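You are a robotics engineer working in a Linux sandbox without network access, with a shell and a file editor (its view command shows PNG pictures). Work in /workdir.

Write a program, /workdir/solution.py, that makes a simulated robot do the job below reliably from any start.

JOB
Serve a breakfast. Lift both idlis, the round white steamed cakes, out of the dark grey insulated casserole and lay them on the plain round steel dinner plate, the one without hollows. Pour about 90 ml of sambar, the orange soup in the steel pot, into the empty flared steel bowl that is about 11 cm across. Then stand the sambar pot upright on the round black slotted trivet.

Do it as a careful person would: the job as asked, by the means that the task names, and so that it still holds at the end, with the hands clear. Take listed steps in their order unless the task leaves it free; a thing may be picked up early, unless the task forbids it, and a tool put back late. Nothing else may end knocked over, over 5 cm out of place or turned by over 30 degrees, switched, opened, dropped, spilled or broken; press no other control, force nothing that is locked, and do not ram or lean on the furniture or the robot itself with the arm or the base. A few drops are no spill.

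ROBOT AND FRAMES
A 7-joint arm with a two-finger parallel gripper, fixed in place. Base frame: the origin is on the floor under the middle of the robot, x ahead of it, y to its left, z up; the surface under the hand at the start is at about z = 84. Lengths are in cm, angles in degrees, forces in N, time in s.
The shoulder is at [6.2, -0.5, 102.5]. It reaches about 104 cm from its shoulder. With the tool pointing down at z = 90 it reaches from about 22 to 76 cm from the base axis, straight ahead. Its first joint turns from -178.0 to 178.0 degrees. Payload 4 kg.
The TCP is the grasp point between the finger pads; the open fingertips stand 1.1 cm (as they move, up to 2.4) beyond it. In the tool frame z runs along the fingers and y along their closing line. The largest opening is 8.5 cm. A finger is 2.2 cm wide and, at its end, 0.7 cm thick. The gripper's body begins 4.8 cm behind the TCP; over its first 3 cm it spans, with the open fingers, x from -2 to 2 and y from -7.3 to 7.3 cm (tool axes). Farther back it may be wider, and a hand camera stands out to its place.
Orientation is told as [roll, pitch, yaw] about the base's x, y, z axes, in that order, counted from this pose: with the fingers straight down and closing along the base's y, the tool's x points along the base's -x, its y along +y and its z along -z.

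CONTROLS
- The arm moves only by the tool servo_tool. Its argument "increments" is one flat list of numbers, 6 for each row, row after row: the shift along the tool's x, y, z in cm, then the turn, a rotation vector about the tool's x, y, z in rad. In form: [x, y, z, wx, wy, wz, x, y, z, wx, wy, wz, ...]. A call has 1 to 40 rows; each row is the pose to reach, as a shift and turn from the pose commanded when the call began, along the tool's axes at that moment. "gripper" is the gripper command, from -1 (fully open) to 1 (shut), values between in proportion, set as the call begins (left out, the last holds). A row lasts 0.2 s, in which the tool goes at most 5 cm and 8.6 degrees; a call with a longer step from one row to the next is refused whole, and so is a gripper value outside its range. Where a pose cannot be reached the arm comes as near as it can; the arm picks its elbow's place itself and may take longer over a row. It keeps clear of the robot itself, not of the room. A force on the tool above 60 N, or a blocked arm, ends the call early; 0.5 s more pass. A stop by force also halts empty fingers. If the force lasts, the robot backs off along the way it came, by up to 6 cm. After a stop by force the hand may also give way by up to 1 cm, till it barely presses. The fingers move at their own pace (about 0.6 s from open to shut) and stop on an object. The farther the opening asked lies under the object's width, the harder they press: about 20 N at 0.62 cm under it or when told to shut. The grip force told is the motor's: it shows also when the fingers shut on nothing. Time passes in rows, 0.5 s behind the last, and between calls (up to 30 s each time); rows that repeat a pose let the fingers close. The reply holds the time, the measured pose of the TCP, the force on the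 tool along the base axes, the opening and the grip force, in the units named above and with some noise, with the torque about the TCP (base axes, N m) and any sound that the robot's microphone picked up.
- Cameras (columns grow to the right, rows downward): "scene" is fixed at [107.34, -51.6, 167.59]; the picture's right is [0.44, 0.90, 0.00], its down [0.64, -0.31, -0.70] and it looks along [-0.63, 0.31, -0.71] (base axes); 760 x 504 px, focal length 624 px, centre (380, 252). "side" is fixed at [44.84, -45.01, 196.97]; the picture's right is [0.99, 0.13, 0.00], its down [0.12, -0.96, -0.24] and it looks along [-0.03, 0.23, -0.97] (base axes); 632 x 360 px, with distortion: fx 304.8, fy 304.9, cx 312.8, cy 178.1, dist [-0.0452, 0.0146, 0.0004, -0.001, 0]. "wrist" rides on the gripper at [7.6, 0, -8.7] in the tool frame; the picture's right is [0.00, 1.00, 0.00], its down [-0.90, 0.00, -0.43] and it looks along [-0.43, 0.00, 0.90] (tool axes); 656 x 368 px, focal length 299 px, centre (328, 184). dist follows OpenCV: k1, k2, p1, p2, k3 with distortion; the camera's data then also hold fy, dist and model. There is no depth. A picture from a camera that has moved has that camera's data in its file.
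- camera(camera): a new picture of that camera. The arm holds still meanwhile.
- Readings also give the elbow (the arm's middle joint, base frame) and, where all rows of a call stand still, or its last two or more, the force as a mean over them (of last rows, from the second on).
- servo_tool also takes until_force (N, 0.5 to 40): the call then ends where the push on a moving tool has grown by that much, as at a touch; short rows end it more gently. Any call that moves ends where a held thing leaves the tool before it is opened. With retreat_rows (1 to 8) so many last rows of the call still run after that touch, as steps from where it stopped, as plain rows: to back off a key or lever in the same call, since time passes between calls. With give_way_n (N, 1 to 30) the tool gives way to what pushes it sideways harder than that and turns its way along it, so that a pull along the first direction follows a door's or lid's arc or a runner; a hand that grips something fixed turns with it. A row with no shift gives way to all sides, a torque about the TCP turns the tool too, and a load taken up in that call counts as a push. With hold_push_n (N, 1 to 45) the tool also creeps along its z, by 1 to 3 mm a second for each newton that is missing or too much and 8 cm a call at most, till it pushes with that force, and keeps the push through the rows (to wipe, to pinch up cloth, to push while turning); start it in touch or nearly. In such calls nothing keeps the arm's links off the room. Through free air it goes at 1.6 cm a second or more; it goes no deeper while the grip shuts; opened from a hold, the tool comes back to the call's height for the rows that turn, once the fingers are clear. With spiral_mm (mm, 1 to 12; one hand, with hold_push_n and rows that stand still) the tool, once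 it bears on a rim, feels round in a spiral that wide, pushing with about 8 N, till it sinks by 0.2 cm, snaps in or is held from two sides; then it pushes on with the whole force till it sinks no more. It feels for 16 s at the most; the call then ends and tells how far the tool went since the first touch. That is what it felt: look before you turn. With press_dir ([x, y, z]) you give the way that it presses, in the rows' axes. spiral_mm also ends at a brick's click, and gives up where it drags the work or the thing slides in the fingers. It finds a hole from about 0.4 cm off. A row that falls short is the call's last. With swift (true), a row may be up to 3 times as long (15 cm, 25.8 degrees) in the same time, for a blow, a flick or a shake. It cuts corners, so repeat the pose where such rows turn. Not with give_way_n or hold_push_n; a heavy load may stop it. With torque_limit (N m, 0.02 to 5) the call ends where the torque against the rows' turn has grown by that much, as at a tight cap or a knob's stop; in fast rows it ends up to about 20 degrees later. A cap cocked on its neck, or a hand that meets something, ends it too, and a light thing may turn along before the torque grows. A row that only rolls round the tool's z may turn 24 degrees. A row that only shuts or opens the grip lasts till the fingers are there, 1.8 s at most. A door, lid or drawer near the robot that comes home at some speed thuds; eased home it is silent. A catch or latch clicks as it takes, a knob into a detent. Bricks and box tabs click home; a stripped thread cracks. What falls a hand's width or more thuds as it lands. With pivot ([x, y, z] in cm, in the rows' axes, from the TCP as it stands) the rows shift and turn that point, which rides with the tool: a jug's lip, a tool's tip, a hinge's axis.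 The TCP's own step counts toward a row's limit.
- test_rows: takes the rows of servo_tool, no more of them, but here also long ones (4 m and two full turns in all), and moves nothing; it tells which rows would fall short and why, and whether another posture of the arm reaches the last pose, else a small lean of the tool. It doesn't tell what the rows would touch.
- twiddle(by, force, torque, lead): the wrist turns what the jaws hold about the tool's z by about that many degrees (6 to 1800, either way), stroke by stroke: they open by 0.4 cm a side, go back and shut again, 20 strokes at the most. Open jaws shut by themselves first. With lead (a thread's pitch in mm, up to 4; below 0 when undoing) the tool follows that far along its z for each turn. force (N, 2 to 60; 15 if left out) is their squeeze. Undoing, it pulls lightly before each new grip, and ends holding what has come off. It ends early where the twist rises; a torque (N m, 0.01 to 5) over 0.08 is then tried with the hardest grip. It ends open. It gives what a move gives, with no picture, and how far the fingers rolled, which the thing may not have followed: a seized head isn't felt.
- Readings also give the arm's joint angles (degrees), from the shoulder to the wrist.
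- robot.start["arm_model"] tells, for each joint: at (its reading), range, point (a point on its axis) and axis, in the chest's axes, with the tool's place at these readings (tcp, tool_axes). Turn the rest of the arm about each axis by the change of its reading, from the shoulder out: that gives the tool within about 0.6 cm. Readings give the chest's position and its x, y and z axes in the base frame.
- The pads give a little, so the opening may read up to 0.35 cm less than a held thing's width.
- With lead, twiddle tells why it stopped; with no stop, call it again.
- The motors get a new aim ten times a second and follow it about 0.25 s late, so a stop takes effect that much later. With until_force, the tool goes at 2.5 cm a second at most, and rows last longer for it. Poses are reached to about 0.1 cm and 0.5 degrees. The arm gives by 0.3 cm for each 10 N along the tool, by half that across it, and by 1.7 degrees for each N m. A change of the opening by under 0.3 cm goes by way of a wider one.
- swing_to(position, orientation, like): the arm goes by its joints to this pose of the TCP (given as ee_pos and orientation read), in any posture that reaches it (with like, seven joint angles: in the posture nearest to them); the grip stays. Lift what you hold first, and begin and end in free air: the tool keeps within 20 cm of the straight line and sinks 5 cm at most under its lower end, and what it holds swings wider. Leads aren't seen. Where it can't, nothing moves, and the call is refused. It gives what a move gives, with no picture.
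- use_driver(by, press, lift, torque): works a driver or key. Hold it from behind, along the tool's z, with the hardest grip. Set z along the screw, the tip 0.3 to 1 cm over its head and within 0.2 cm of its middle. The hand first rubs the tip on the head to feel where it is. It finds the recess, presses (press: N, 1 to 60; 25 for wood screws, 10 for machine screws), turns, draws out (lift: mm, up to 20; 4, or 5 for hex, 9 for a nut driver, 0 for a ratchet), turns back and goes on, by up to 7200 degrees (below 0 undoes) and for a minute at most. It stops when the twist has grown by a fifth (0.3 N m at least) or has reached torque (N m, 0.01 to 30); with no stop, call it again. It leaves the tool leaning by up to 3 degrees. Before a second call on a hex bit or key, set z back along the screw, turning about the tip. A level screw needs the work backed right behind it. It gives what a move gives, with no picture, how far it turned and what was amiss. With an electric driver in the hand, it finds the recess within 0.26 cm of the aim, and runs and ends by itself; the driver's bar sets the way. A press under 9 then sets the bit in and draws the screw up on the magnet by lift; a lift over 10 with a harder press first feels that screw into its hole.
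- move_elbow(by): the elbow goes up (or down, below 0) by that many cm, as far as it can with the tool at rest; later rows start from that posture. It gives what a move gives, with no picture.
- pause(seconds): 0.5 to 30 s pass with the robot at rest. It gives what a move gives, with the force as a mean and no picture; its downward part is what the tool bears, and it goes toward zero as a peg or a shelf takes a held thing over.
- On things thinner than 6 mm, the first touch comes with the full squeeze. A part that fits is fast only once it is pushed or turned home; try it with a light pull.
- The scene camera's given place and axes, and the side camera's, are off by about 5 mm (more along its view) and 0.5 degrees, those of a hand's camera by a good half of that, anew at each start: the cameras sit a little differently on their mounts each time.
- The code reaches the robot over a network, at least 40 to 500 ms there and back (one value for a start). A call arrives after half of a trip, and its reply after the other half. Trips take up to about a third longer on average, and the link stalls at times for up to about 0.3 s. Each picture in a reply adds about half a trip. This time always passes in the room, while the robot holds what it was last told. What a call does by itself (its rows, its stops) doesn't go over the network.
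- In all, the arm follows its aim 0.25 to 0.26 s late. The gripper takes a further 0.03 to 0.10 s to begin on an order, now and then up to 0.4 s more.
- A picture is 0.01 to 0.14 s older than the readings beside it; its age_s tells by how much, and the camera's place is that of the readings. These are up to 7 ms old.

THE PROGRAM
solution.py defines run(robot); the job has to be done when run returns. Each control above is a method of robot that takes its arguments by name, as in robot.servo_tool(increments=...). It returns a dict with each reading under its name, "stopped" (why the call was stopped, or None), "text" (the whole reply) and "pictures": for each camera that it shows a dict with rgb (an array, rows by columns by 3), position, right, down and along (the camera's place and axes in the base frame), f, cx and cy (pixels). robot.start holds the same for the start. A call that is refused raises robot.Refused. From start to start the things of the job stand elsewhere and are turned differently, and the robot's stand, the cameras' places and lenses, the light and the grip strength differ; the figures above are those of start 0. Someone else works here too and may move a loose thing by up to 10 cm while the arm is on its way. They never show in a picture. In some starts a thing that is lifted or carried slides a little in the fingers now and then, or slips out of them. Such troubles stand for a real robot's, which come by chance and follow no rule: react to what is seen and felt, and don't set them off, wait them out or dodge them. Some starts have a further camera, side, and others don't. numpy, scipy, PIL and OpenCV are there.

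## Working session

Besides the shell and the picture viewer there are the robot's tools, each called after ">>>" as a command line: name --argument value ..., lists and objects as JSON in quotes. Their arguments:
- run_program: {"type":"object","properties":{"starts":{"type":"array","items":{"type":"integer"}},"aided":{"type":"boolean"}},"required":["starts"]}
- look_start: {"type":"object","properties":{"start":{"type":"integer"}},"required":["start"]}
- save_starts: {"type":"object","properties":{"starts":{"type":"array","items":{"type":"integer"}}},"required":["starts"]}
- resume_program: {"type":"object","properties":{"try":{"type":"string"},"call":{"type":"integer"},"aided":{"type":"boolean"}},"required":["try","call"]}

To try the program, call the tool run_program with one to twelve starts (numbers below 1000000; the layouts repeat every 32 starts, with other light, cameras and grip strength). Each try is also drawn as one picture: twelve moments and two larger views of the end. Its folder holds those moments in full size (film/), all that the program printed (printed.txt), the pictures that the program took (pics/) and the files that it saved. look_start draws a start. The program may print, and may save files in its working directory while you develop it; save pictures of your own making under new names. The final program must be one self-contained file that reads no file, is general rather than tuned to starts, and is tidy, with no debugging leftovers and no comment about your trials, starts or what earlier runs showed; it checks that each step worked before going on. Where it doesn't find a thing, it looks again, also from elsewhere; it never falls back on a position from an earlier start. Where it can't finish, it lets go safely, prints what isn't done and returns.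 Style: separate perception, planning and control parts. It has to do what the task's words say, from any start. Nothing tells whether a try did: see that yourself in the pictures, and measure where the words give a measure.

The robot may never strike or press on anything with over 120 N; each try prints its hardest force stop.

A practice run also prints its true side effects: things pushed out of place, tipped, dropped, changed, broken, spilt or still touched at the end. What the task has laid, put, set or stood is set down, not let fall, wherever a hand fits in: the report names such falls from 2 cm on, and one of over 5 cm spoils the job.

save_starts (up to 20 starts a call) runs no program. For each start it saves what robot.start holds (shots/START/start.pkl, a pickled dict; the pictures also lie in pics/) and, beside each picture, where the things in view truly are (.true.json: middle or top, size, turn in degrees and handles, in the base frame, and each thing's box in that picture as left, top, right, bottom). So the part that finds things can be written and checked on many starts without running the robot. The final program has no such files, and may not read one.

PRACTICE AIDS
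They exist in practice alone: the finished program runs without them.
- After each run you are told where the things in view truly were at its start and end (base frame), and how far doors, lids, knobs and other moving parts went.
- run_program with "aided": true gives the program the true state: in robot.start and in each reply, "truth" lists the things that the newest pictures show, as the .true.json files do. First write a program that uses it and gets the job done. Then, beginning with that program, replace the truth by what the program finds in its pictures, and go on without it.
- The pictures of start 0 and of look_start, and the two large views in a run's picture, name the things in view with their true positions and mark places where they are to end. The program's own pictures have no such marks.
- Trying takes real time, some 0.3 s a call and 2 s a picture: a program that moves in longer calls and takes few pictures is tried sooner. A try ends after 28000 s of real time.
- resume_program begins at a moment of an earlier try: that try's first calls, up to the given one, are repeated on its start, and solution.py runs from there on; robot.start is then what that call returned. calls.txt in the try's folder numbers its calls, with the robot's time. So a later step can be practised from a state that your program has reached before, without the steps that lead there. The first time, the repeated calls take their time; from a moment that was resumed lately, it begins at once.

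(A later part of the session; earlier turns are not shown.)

View /workdir/runs/022_start4/film.png

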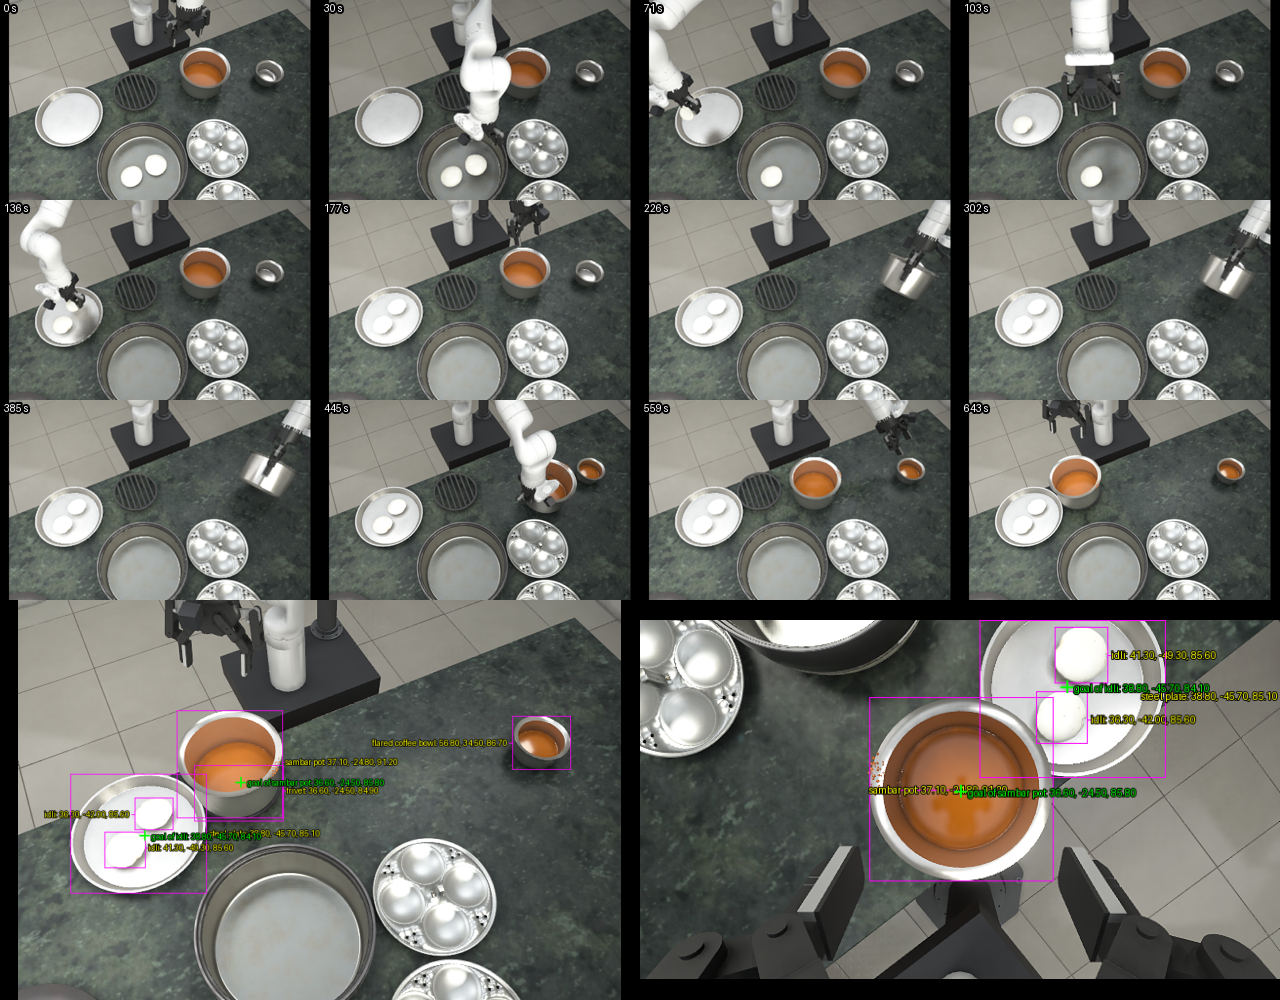

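```bash
cd /workdir; grep -n "FAULT" runs/022_start4/trace.txt; grep -o "STOP.*" runs/0[12]*/trace.txt | cut -d: -f2- | sed 's/row [0-9]*/row N/' | cut -c1-100 | sort | uniq -c | sort -rn | head; n=$(grep -n "FAULT shift bowl late" runs/022_start4/trace.txt | cut -d: -f1); sed -n "$((n-12)),$((n+32))p" runs/022_start4/trace.txt | sed 's/new_follow<//; s/ q\[.*\]//' | cut -c1-150
```

```text
11:FAULT shift casserole
114:FAULT shift bowl late
220:FAULT drop pot late
     32 STOP stopped in row N: the force on the tool changed by as much as was asked; the commanded po
      4 STOP stopped in row N: the force on the tool changed by as much as was asked; the commanded pos
      1 STOP stopped in row N: the held thing left the tool; the commanded pose is now the measured one
    near bowl 1.8 () (0.89, [56.98, 33.41], 'err', [-0.62, 0.21])
#69 t198.8 move<move<advance<carry<pour<serve_sambar [58.76, 5.73, 93.09] [-11.5, 0.4, -162.4] F-9.28 w1.56 g24.7 
#70 pic23 wrist ask<picture<seen_slip<check_hold<outer<advance<carry<pour<serve_sambar
    fit 428 [-0.04  0.    1.41  0.04  0.85]
    hold True [-0.04  0.    1.41  0.04  3.56] tilt 1.1 true tilt 1 err [-0.4 -0.2  0.1]
#71 pic24 scene ask<picture<has_moved<new_moved<carry<pour<serve_sambar
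    near bowl 3.0 () (0.89, [57.01, 33.44], 'err', [-0.59, 0.24])
    near bowl 1.8 () (0.86, [56.98, 33.41], 'err', [-0.62, 0.21])
#72 t203.3 move<move<advance<carry<pour<serve_sambar [68.79, 11.84, 93.0] [-11.1, 1.2, -156.0] F-9.29 w1.56 g23.7 
#73 pic25 wrist ask<picture<seen_slip<check_hold<outer<advance<carry<pour<serve_sambar
    fit 431 [-0.02 -0.1   0.1   0.06  0.13]
    hold True [-0.02 -0.1   0.1   0.06  2.84] tilt 1.1 true tilt 1 err [-0.2 -0.2  0.1]
FAULT shift bowl late
#74 pic26 scene ask<picture<has_moved<new_moved<pour<serve_sambar
    near bowl 3.0 () None
    near bowl 1.8 () None
    near bowl 13.0 () None
#75 t207.1 move<move<advance<pour<serve_sambar [66.08, 15.95, 97.05] [3.4, 0.7, -154.7] F-8.98 w1.56 g24.6 
   TRUTH MOVED flared coffee bowlc [57.6, 33.2, 86.7] [56.9, 34.3, 86.7]
#76 pic27 wrist ask<picture<seen_slip<check_hold<outer<advance<pour<serve_sambar
    fit 412 [-0.04 -0.07  1.14 -0.14  0.84]
    hold True [-0.04 -0.07  1.14 -0.14  3.55] tilt 14.3 true tilt 14 err [-0.3 -0.3  0.1]
#77 t210.4 move<move<advance<pour<serve_sambar [65.1, 17.99, 100.08] [17.5, 2.9, -154.9] F-8.92 w1.49 g24.5 
#78 pic28 wrist ask<picture<seen_slip<check_hold<outer<advance<pour<serve_sambar
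    fit 425 [ 0.29  0.12  0.68 -0.97 -0.19]
    hold True [ 0.29  0.12  0.68 -0.97  2.52] tilt 27.6 true tilt 29 err [-0.4  0.1  0.1]
#79 t214.0 move<move<advance<pour<serve_sambar [63.96, 20.21, 102.81] [31.9, 2.1, -153.7] F-9.22 w1.49 g24.1 
#80 pic29 wrist ask<picture<seen_slip<check_hold<outer<advance<pour<serve_sambar
    fit 418 [ 0.39  0.2   0.61 -1.62 -0.24]
    hold True [ 0.39  0.2   0.61 -1.62  2.47] tilt 41.3 true tilt 43 err [-0.4  0.1 -0. ]
#81 t225.5 ask<weigh<meter<pour<serve_sambar [63.97, 20.18, 102.81] [31.9, 2.2, -153.8] F-9.15 w1.49 g24.9 
#82 t236.1 ask<weigh<meter<pour<serve_sambar [63.97, 20.18, 102.81] [31.9, 2.2, -153.8] F-9.14 w1.49 g24.9 
#83 t246.7 ask<weigh<meter<pour<serve_sambar [63.97, 20.18, 102.81] [31.9, 2.2, -153.8] F-9.19 w1.49 g24.9 
#84 t257.3 ask<weigh<meter<pour<serve_sambar [63.97, 20.18, 102.81] [31.9, 2.2, -153.8] F-9.31 w1.49 g24.8 
#85 t267.9 ask<weigh<meter<pour<serve_sambar [63.97, 20.18, 102.81] [31.9, 2.2, -153.8] F-9.21 w1.49 g24.4 
#86 t269.9 move<move<meter<pour<serve_sambar [63.89, 20.27, 102.94] [33.2, 2.1, -153.7] F-9.4 w1.49 g24.6 
#87 pic30 wrist ask<picture<seen_slip<meter<pour<serve_sambar
    fit 357 [ 0.36  0.13 -1.17 -0.06 -0.88]
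#88 t274.5 ask<weigh<meter<pour<serve_sambar [63.89, 20.27, 102.95] [33.2, 2.1, -153.7] F-9.13 w1.49 g24.4 
#89 t279.1 ask<weigh<meter<pour<serve_sambar [63.89, 20.27, 102.95] [33.2, 2.1, -153.7] F-9.04 w1.49 g24.3 
tilt 42.50 true 42.60 weighed 16 poured 3
#90 t281.1 move<move<meter<pour<serve_sambar [63.81, 20.32, 103.13] [34.2, 2.1, -153.6] F-9.29 w1.49 g24.5 
#91 pic31 wrist ask<picture<seen_slip<meter<pour<serve_sambar
    fit 343 [ 0.44  0.19 -0.36 -1.93 -0.62]
#92 t285.7 ask<weigh<meter<pour<serve_sambar [63.81, 20.32, 103.12] [34.2, 2.0, -153.6] F-9.32 w1.49 g24.6 
```

```bash
cd /workdir; cat > dev/d1.py <<'E'
import glob,re
for f in sorted(glob.glob('runs/02[01]*/trace.txt')):
    out={'bowl':[], 'trivet':[]}; cam=None
    for l in open(f):
        m=re.match(r'#\d+ pic\d+ (scene|side) .*has_moved',l)
        if m: cam=m.group(1); continue
        m=re.match(r'\s+near (bowl|trivet) 1.8 \(\) (None|\(([\d.]+))',l)
        if m and cam: out[m.group(1)].append(cam[:2]+(':-' if m.group(2)=='None' else ':'+m.group(3)))
    print(f[5:16],'B',' '.join(out['bowl']),'| T',' '.join(out['trivet']))
E
python3 dev/d1.py; python3 - <<'E'
import pickle,glob
n=[('side' in pickle.load(open(f,'rb'))['pictures']) for f in sorted(glob.glob('/workdir/shots/*/start.pkl'),key=lambda f:int(f.split('/')[-2]))]
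print(sum(n),len(n),[i for i,v in enumerate(n) if not v])
E
grep -h "TRUTH MOVED" runs/02[01]*/trace.txt; grep -h "spot" runs/02[01]*/trace.txt | awk '$3>2.5' | head
```

```text
020_start11 B sc:0.8 sc:- si:0.87 sc:- si:0.62 | T 
020_start12 B sc:0.86 sc:0.86 sc:- si:0.81 sc:- si:- | T sc:0.67 sc:0.67 sc:0.68 sc:0.67 sc:0.46
020_start13 B sc:0.88 sc:0.89 sc:0.91 | T sc:0.58 sc:0.57 sc:- si:- sc:- si:-
020_start7/ B sc:- si:0.89 sc:- si:0.89 sc:0.46 sc:0.42 | T sc:0.67 sc:0.66 sc:0.65 sc:0.69 sc:0.51
020_start8/ B sc:0.92 sc:0.92 sc:0.83 | T sc:- si:0.52 sc:- si:0.52 sc:- si:- sc:- si:-
020_start9/ B sc:0.83 sc:0.35 sc:- si:0.75 sc:- si:0.67 | T sc:0.62 sc:0.63 sc:0.64 sc:0.67 sc:0.45
021_start14 B sc:0.46 sc:- si:0.61 | T sc:0.62 sc:0.65 sc:0.65 sc:0.48
021_start15 B sc:- si:0.84 sc:- si:0.84 sc:0.47 sc:- si:0.56 | T sc:0.64 sc:0.64 sc:0.65 sc:0.67 sc:0.51 sc:- si:-
021_start16 B sc:0.9 sc:0.91 sc:0.92 | T 
021_start17 B sc:0.91 sc:0.91 sc:0.88 | T sc:- si:0.54 sc:- si:0.54 sc:- si:0.43 sc:- si:-
021_start18 B sc:0.8 sc:0.81 sc:- si:0.84 sc:- si:0.85 | T sc:0.6 sc:0.59 sc:0.6 sc:0.58 sc:- si:-
021_start19 B sc:0.86 sc:0.88 sc:0.85 sc:0.85 | T sc:0.58 sc:- si:0.56 sc:- si:-
021_start20 B sc:0.78 sc:0.56 sc:- si:0.63 | T sc:0.61 sc:0.56 sc:- si:-
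021_start21 B sc:0.85 sc:0.85 sc:0.66 sc:- si:0.86 | T sc:0.66 sc:0.66 sc:0.66 sc:0.68 sc:- si:-
021_start24 B sc:0.75 sc:0.38 sc:- si:0.77 | T sc:0.61 sc:0.62 sc:0.62 sc:0.37
021_start25 B sc:0.9 sc:0.47 | T sc:0.63 sc:0.64 sc:0.46 sc:- si:-
021_start26 B sc:0.91 sc:0.43 | T sc:0.62 sc:0.62 sc:0.63 sc:0.4 sc:- si:-
021_start27 B sc:0.88 sc:0.88 sc:0.89 sc:0.74 | T sc:0.61 sc:- si:0.53 sc:- si:0.54 sc:- si:- sc:- si:-
32 32 []
    spot trivet inf [ 40.5 -24.4] [[41.0, -24.0, 85.8]]
    spot trivet inf [ 36.6 -24.8] [[36.0, -24.0, 85.8]]
    spot trivet inf [ 41.  -18.9] [[41.0, -19.0, 85.8]]
    spot trivet inf [ 41.  -18.9] [[41.0, -19.0, 85.8]]
    spot trivet inf [ 36.1 -19. ] [[36.0, -19.0, 85.8]]
    spot trivet inf [44.1 -5.1] [[44.1, -4.9, 85.8]]
    spot trivet inf [ 27.6 -17.9] [[27.8, -17.4, 85.8]]
    spot trivet inf [ 31.2 -28.6] [[30.8, -28.6, 85.8]]
    spot trivet inf [ 31.2 -28.6] [[30.8, -28.6, 85.8]]
    spot trivet inf [ 35.6 -12.1] [[35.7, -12.0, 85.8]]
```

```bash
cd /workdir; sed -n "214,300p" runs/022_start4/trace.txt | sed 's/new_follow<//; s/ q\[.*\]//; s/<serve_sambar//' | grep -v "near\|pic" | cut -c1-150
```

```text
    fit 370 [ 0.37  0.07 -0.48 -0.55 -0.59]
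    hold True [ 0.37  0.07 -0.48 -0.55  2.11] tilt 1.5 true tilt 1 err [-0.2 -0.   0. ]
FAULT drop pot late
#139 t452.1 move<move<advance<carry<stand_on_trivet [51.32, -6.97, 95.28] [-10.3, -0.2, 176.0] F-8.29 w1.49 g24.8 
#140 t453.1 release<<lambda><move<move<advance<carry<stand_on_trivet [51.34, -7.08, 95.39] [-10.3, -0.1, 175.9] F-3.08 w3.04 g0.8 
#141 t454.6 ask<grip<release<<lambda><move<move<advance<carry<stand_on_trivet [51.31, -6.99, 95.35] [-10.6, -0.5, 175.8] F0.41 w1.63 g27.8 
#142 t458.0 move<move<advance<carry<stand_on_trivet [43.67, -16.41, 95.33] [-11.1, -0.2, 162.7] F2.52 w1.63 g28.0 
   TRUTH MOVED trivett [39.8, -18.8, 85.8] [37.5, -22.3, 85.8]
   TRUTH MOVED trivetc [39.8, -18.8, 84.9] [37.5, -22.3, 84.9]
    fit 414 [ 4.89  0.81 -1.56  0.64 -1.64]
    hold False [ 4.    0.81 -1.56  0.64  1.07] tilt 1.5 true tilt 0 err [-0.1 -0.1  0.7]
Going on after a disturbance: the pot slid in the fingers or met something.
#144 t460.7 move<move<put_down [43.73, -16.69, 98.8] [-11.2, -1.6, 162.7] F-5.39 w1.45 g28.2 
   TRUTH MOVED trivett [37.5, -22.3, 85.8] [36.6, -24.6, 87.0]
   TRUTH MOVED trivetc [37.5, -22.3, 84.9] [36.6, -24.5, 86.1]
#145 t463.3 move<move<put_down [44.2, -9.78, 99.11] [-11.5, -1.5, 162.5] F1.86 w1.37 g27.4 
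    fit 483 [ 4.91  0.22 -1.79 12.85 -2.21]
#147 t466.6 move<move<lower<put_down [43.65, -12.03, 95.52] [-23.5, -1.8, 163.9] F1.24 w1.44 g28.0 
#148 t468.5 move<lower<put_down [43.66, -11.92, 95.41] [-23.4, -1.9, 163.8] F-2.1 w1.44 g28.0 STOP stopped in row 6: the force on the tool changed by 
#149 t469.6 ask<weigh<lower<put_down [43.66, -11.91, 95.43] [-23.1, -1.9, 163.8] F-2.13 w1.44 g27.8 
#150 t471.5 ask<grip<let_go<lower<put_down [43.67, -11.92, 95.43] [-23.4, -2.0, 163.8] F-0.29 w4.27 g0.0 
#151 t474.5 move<let_go<lower<put_down [42.91, -15.65, 104.46] [-22.8, -1.9, 163.7] F-0.01 w4.27 g0.1 
#152 t476.2 ask<grip<let_go<lower<put_down [42.9, -15.65, 104.49] [-22.8, -2.0, 163.7] F0.2 w8.54 g0.1 
#153 t482.4 move<travel<look_at<soup_served [53.56, 34.48, 100.39] [0.2, 21.7, -143.8] F0.03 w8.54 g0.1 
    spot bowl 2.22 [56.9 34.3] [[56.8, 34.5, 86.7]]
#155 t485.9 move<travel<soup_served [58.53, 35.47, 100.69] [0.1, 0.3, -146.1] F0.24 w8.54 g0.1 
#157 t489.8 move<travel<soup_served [59.46, 33.09, 100.39] [0.0, -5.2, 153.8] F-0.03 w8.54 g0.1 
#159 t494.5 move<travel<soup_served [51.31, 30.56, 100.03] [-0.3, 46.0, -146.0] F0.04 w8.54 g0.1 
levels [90.0, 93.0, 84.0, 103.0]
#161 t499.2 move<travel<look_at [43.76, -3.13, 109.34] [0.3, 22.1, 175.2] F0.09 w8.54 g0.0 
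    spot pot 0.08 [46.1 -3.3] [[46.1, -3.2, 89.4]]
    spot trivet 6.43 [ 36.6 -24.5] [[36.6, -24.5, 85.8]]
    fit 337 [ 0.6  -0.19  0.31  1.09 -2.06]
    fit 390 [ 2.75  0.41  0.93 -0.9   1.47]
    hold False [ 2.75  0.41  0.93 -0.9  -0.18] tilt 1.1 true tilt 0 err [-0.4  0.3  0.1]
Going on after a disturbance: the pot slid in the fingers or met something.
#171 t519.0 move<move<put_down [45.29, -11.36, 95.65] [-9.5, 0.5, 175.2] F-8.1 w1.08 g27.9 
#172 t520.8 move<move<put_down [45.27, -11.43, 95.78] [-10.3, 1.0, 175.2] F-8.02 w1.08 g28.0 
    fit 343 [ 2.74  0.03 -0.81  7.67  0.68]
#174 t523.7 move<move<lower<put_down [45.62, -12.89, 94.6] [-18.8, -0.5, 176.5] F-8.27 w1.08 g27.5 
#175 t526.6 move<lower<put_down [45.62, -12.95, 93.3] [-19.0, -0.5, 176.5] F-5.4 w1.08 g27.5 STOP stopped in row 12: the force on the tool changed by 
#176 t527.7 ask<weigh<lower<put_down [45.63, -12.95, 93.3] [-19.1, -0.5, 176.5] F-6.68 w1.08 g28.2 
#177 t529.6 move<lower<put_down [45.62, -12.97, 93.3] [-19.2, -0.5, 176.5] F-3.99 w1.08 g27.8 
#178 t530.7 ask<weigh<lower<put_down [45.62, -12.97, 93.3] [-19.1, -0.5, 176.5] F-3.75 w1.08 g27.6 
#179 t532.5 move<lower<put_down [45.61, -13.0, 93.29] [-19.3, -0.4, 176.5] F3.06 w1.08 g27.4 
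#180 t533.6 ask<weigh<lower<put_down [45.61, -13.0, 93.29] [-19.3, -0.4, 176.5] F4.73 w1.08 g27.8 
#181 t536.3 ask<grip<let_go<lower<put_down [45.62, -13.01, 93.3] [-19.3, -0.5, 176.5] F-0.98 w4.21 g0.0 
#182 t539.3 move<let_go<lower<put_down [45.51, -16.1, 102.38] [-18.9, -0.7, 176.5] F0.2 w4.21 g0.1 
#183 t541.0 ask<grip<let_go<lower<put_down [45.51, -16.1, 102.37] [-18.9, -0.7, 176.5] F-0.11 w8.48 g0.1 
#184 t547.0 move<travel<look_at<soup_served [55.11, 32.84, 100.54] [-0.4, 22.0, -146.5] F0.19 w8.48 g0.1 
    spot bowl 0.08 [56.8 34.3] [[56.8, 34.5, 86.7]]
#186 t550.4 move<travel<soup_served [58.36, 35.43, 100.62] [0.2, -0.2, -146.0] F0.16 w8.48 g0.0 
#188 t554.3 move<travel<soup_served [59.33, 33.05, 100.52] [-0.2, -4.7, 154.2] F0.14 w8.48 g0.2 
#190 t559.0 move<travel<soup_served [51.29, 30.6, 100.0] [-0.3, 45.9, -146.4] F-0.17 w8.48 g0.1 
levels [91.0, 94.0, 81.0, 102.0]
#192 t563.9 move<travel<look_at [44.25, -4.36, 109.23] [-0.1, 21.9, 173.7] F0.1 w8.48 g0.1 
    spot pot 0.16 [46.4 -4.7] [[46.5, -4.6, 89.4]]
    spot trivet 0.09 [ 36.6 -24.4] [[36.6, -24.5, 85.8]]
```

```bash
cd /workdir; n=$(grep -n "^#161 " runs/022_start4/trace.txt | cut -d: -f1); sed -n "$n,$((n+22))p" runs/022_start4/trace.txt | sed 's/new_follow<//; s/ q\[.*\]//; s/<serve_sambar//' | cut -c1-170;  n=$(grep -n "^#192 " runs/022_start4/trace.txt | cut -d: -f1); sed -n "$n,\$p" runs/022_start4/trace.txt | sed 's/new_follow<//; s/ q\[.*\]//; s/<serve_sambar//' | grep -v " pic\|near" | cut -c1-170 | head -40
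```

```text
#161 t499.2 move<travel<look_at [43.76, -3.13, 109.34] [0.3, 22.1, 175.2] F0.09 w8.54 g0.0 
#162 pic51 wrist ask<picture<look_at
    spot pot 0.08 [46.1 -3.3] [[46.1, -3.2, 89.4]]
    spot trivet 6.43 [ 36.6 -24.5] [[36.6, -24.5, 85.8]]
#163 t503.6 move<travel<pick_up<new_pick_up [45.28, -13.34, 100.34] [-11.1, 0.0, 175.4] F0.05 w8.54 g0.1 
#164 t505.2 ask<grip<pick_up<new_pick_up [45.28, -13.33, 100.35] [-11.1, 0.0, 175.4] F0.15 w4.24 g0.1 
#165 pic52 wrist ask<picture<pick_up<new_pick_up
    near pot 1.8 (0.0,) (0.52, [46.28, -4.16], 'err', [0.18, -0.96])
#166 t512.0 move<feel<pick_up<new_pick_up [45.4, -11.37, 90.59] [-11.1, 0.0, 175.4] F-0.1 w4.24 g0.0 
#167 t513.7 ask<grip<pick_up<new_pick_up [45.45, -11.38, 90.5] [-10.2, 0.2, 175.4] F-0.13 w1.03 g24.4 
#168 pic53 wrist ask<picture<pick_up<new_pick_up
    fit 337 [ 0.6  -0.19  0.31  1.09 -2.06]
#169 t516.4 move<move<advance<pick_up<new_pick_up [45.42, -11.48, 93.2] [-11.0, 0.3, 175.4] F2.65 w1.19 g25.6 
#170 pic54 wrist ask<picture<seen_slip<check_hold<outer<advance<pick_up<new_pick_up
    fit 390 [ 2.75  0.41  0.93 -0.9   1.47]
    hold False [ 2.75  0.41  0.93 -0.9  -0.18] tilt 1.1 true tilt 0 err [-0.4  0.3  0.1]
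Going on after a disturbance: the pot slid in the fingers or met something.
#171 t519.0 move<move<put_down [45.29, -11.36, 95.65] [-9.5, 0.5, 175.2] F-8.1 w1.08 g27.9 
#172 t520.8 move<move<put_down [45.27, -11.43, 95.78] [-10.3, 1.0, 175.2] F-8.02 w1.08 g28.0 
#173 pic55 wrist ask<picture<seen_slip<put_down
    fit 343 [ 2.74  0.03 -0.81  7.67  0.68]
#174 t523.7 move<move<lower<put_down [45.62, -12.89, 94.6] [-18.8, -0.5, 176.5] F-8.27 w1.08 g27.5 
#175 t526.6 move<lower<put_down [45.62, -12.95, 93.3] [-19.0, -0.5, 176.5] F-5.4 w1.08 g27.5 STOP stopped in row 12: the force on the tool changed by as much as was asked
#192 t563.9 move<travel<look_at [44.25, -4.36, 109.23] [-0.1, 21.9, 173.7] F0.1 w8.48 g0.1 
    spot pot 0.16 [46.4 -4.7] [[46.5, -4.6, 89.4]]
    spot trivet 0.09 [ 36.6 -24.4] [[36.6, -24.5, 85.8]]
#194 t568.3 move<travel<pick_up<new_pick_up [45.3, -14.69, 100.39] [-10.7, 0.2, 173.5] F0.02 w8.48 g0.0 
#195 t569.9 ask<grip<pick_up<new_pick_up [45.29, -14.69, 100.4] [-10.7, 0.2, 173.4] F-0.05 w4.27 g0.0 
#197 t576.9 move<feel<pick_up<new_pick_up [45.34, -12.72, 90.67] [-10.9, -0.3, 173.4] F-0.27 w4.27 g0.1 
#198 t578.5 ask<grip<pick_up<new_pick_up [45.38, -12.7, 90.69] [-10.1, -0.2, 173.4] F0.28 w0.97 g25.4 
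    fit 337 [ 0.72 -0.13  0.37  1.04 -2.15]
#200 t581.2 move<move<advance<pick_up<new_pick_up [45.28, -12.77, 93.13] [-10.8, -0.2, 173.2] F-8.24 w0.97 g25.0 
    fit 346 [-0.09 -0.05 -0.17  0.52  0.12]
    hold True [-0.09 -0.05 -0.17  0.52 -1.6 ] tilt 0.7 true tilt 1 err [-0.4 -0.  -0. ]
#203 t586.1 move<move<advance<carry<stand_on_trivet [38.41, -22.08, 94.72] [-11.9, -0.1, 158.3] F-8.31 w0.97 g24.7 
    fit 342 [-0.13 -0.03  1.21  0.14  0.68]
    hold True [-0.13 -0.03  1.21  0.14 -1.04] tilt 1.5 true tilt 2 err [-0.5  0.2  0. ]
#206 t590.6 move<move<advance<carry<stand_on_trivet [31.63, -30.73, 95.14] [-11.0, 1.2, 142.6] F-7.85 w0.97 g25.1 
    fit 344 [-0.15 -0.03  1.27 -0.32  0.75]
    hold True [-0.15 -0.03  1.27 -0.32 -0.97] tilt 0.3 true tilt 2 err [-0.5  0.3  0.1]
#208 t593.3 move<move<lower<stand_on_trivet [31.59, -30.76, 93.43] [-11.0, 1.2, 142.6] F-8.17 w0.97 g25.1 
#209 t595.9 move<lower<stand_on_trivet [31.6, -30.85, 92.54] [-11.0, 1.0, 142.1] F-6.0 w0.97 g24.9 STOP stopped in row 10: the force on the tool changed by as much as was
#210 t597.0 ask<weigh<lower<stand_on_trivet [31.61, -30.86, 92.54] [-10.9, 1.0, 142.1] F-5.95 w0.97 g25.5 
#211 t598.8 move<lower<stand_on_trivet [31.6, -30.89, 92.53] [-11.1, 1.0, 142.0] F-4.03 w0.97 g25.3 
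#212 t599.9 ask<weigh<lower<stand_on_trivet [31.6, -30.89, 92.53] [-11.1, 1.0, 142.0] F-3.94 w0.97 g24.9 
#213 t601.8 move<lower<stand_on_trivet [31.62, -30.88, 92.52] [-11.1, 0.9, 142.1] F2.43 w0.97 g25.5 
#214 t602.9 ask<weigh<lower<stand_on_trivet [31.62, -30.88, 92.52] [-11.1, 0.8, 142.1] F2.68 w0.97 g26.0 
#215 t605.3 ask<grip<let_go<lower<stand_on_trivet [31.56, -30.82, 92.51] [-11.4, 0.8, 142.1] F-0.56 w4.21 g0.1 
#216 t608.4 move<let_go<lower<stand_on_trivet [30.33, -32.08, 101.99] [-10.7, 1.4, 142.1] F0.18 w4.21 g0.0 
#217 t610.0 ask<grip<let_go<lower<stand_on_trivet [30.32, -32.08, 101.98] [-10.7, 1.4, 142.1] F0.09 w8.48 g0.0 
#218 t618.4 move<travel<look_at<soup_served [54.7, 33.03, 100.37] [-0.1, 21.6, -146.1] F0.0 w8.48 g0.0 
    spot bowl 0.0 [56.8 34.3] [[56.8, 34.5, 86.7]]
#220 t621.9 move<travel<soup_served [58.41, 35.31, 100.68] [0.2, 0.3, -145.9] F-0.18 w8.48 g0.1 
#222 t625.8 move<travel<soup_served [59.4, 33.12, 100.46] [0.1, -5.1, 154.2] F0.16 w8.48 g0.0 
#224 t630.5 move<travel<soup_served [51.25, 30.62, 100.02] [0.1, 46.2, -145.9] F-0.02 w8.48 g0.0 
levels [85.0, 95.0, 85.0, 103.0]
#226 t637.6 move<travel<look_at [34.86, -23.06, 109.08] [-0.1, 21.6, 141.4] F-0.09 w8.48 g0.0 
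    spot pot 0.46 [ 37.  -24.8] [[37.1, -24.8, 91.2]]
    spot trivet inf [ 36.6 -24.4] [[36.6, -24.5, 85.8]]
The bowl holds 94 ml by weight, 95 ml by its level.
#228 t642.5 move<rise [34.83, -23.13, 116.04] [-0.1, 21.6, 141.4] F0.03 w8.48 g0.0 
The breakfast is served.
```

```bash
cd /workdir; cat > dev/d2.py <<'E'
import glob,re,sys
for f in sorted(glob.glob(sys.argv[1]+'/trace.txt')):
    rows=[]
    for l in open(f):
        m=re.match(r'#(\d+) t[\d.]+ (\S+) .* q\[(.*?)\]',l)
        if m: rows.append((m.group(2),[int(x) for x in m.group(3).split(',')]))
    a=max(rows,key=lambda r:abs(r[1][2])); b=max(rows,key=lambda r:r[1][1]); c=min(rows,key=lambda r:r[1][5])
    print(f[5:16],'q3',a[1],a[0][-25:],'| q2',b[1][1],b[0][-22:],'| q6',c[1][5],c[0][-22:], sum('idlis_in' in r[0] and 'look_at' not in r[0] for r in rows))
E
python3 dev/d2.py 'runs/02[12]*'; python3 - <<'E'
import json,glob
s={}
for f in glob.glob('/workdir/shots/*/*scene.true.json')+glob.glob('/workdir/shots/*/pics/*scene.true.json'):
    d=json.load(open(f)); d=d if isinstance(d,list) else d['things']
    for t in d:
        if 'centre' in t: s.setdefault(t['name'],[]).append(t['centre']+t.get('size',[0,0,0]))
import numpy as np
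for k,v in s.items():
    v=np.array(v); print(k,len(v),v.min(0),v.max(0))
E
```

```text
021_start14 q3 [-6, -5, -42, 122, -7, 40, 8] <soup_served<serve_sambar | q2 68 move<feel<pick<serve | q6 38 l<look_at<serve_sambar 3
021_start15 q3 [-89, 27, -120, 110, 37, 68, -38] avel<look_at<serve_sambar | q2 73 move<feel<pick<serve | q6 15 up_served<serve_sambar 0
021_start16 q3 [15, 10, -30, 110, 10, 40, -9] <soup_served<serve_sambar | q2 63 move<feel<pick<serve | q6 40 up_served<serve_sambar 0
021_start17 q3 [117, -22, 74, 87, 22, 99, 139] move<rise<swing | q2 65 ask<grip<pick<serve | q6 -2 up_served<serve_sambar 1
021_start18 q3 [-6, 16, -40, 71, 10, 97, 147] move<rise<swing | q2 64 move<feel<pick<serve | q6 44 up_served<serve_sambar 0
021_start19 q3 [35, 50, 18, 47, 28, 89, -11] e<meter<pour<serve_sambar | q2 68 move<feel<pick<serve | q6 2 up_served<serve_sambar 2
021_start20 q3 [6, 13, -56, 106, 10, 72, -12] <soup_served<serve_sambar | q2 56 move<feel<pick<serve | q6 48 move<feel<lay<serve 0
021_start21 q3 [20, 20, -28, 97, 16, 44, -14] <soup_served<serve_sambar | q2 55 move<feel<pick<serve | q6 38 l<look_at<serve_sambar 0
021_start24 q3 [23, 15, -42, 106, 17, 42, -15] <soup_served<serve_sambar | q2 58 move<feel<pick<serve | q6 41 up_served<serve_sambar 0
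021_start25 q3 [-45, 21, 30, 89, -22, 77, 31] nd_on_trivet<serve_sambar | q2 69 <grip<let_go<lay<serve | q6 38 l<look_at<serve_sambar 3
021_start26 q3 [-51, 11, -88, 101, 17, 57, -15] avel<look_at<serve_sambar | q2 72 move<feel<pick<serve | q6 47 l<look_at<serve_sambar 0
021_start27 q3 [29, 10, -40, 110, 12, 40, -12] <soup_served<serve_sambar | q2 55 move<feel<pick<serve | q6 38 l<look_at<serve_sambar 1
022_start1/ q3 [-70, 81, -148, 82, -86, -99, 175] ing<travel<idlis_in<serve | q2 83 <travel<idlis_in<serve | q6 -99 <travel<idlis_in<serve 15
022_start2/ q3 [-41, -2, 29, 114, -9, 74, 34] nd_on_trivet<serve_sambar | q2 52 el<pick<new_pick<serve | q6 -1 up_served<serve_sambar 0
022_start3/ q3 [-72, 81, -145, 82, -88, -96, 176] ing<travel<idlis_in<serve | q2 86 <travel<idlis_in<serve | q6 -96 <travel<idlis_in<serve 34
022_start4/ q3 [127, -38, 77, 75, 40, 110, 142] ew_follow<move<rise<swing | q2 64 el<pick<new_pick<serve | q6 0 up_served<serve_sambar 0
idli 64 [ 60.7 -38.5  86.5   0.    0.    0. ] [ 70.9 -19.6  86.5   0.    0.    0. ]
sambar pot 32 [27.6  0.2 89.4 19.4 19.4 10.9] [51.2 21.2 89.4 19.4 19.4 10.9]
flared coffee bowl 32 [23.2 19.7 86.7 11.2 11.2  5.5] [64.1 50.7 86.7 11.2 11.2  5.5]
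trivet 28 [ 25.5 -30.   84.9  18.   18.    1.8] [44.1 -4.9 84.9 18.  18.   1.8]
steel plate 10 [ 28.7 -54.4  85.1  25.4  25.4   2.2] [ 43.  -37.1  85.1  25.4  25.4   2.2]
insulated casserole 9 [ 60.7 -34.1  89.5  28.7  28.7  11. ] [ 70.7 -24.1  89.5  28.7  28.7  11. ]
small idli plate 9 [64.6 -7.1 86.2 22.1 22.1  4.4] [74.6  2.9 86.2 22.1 22.1  4.4]
```

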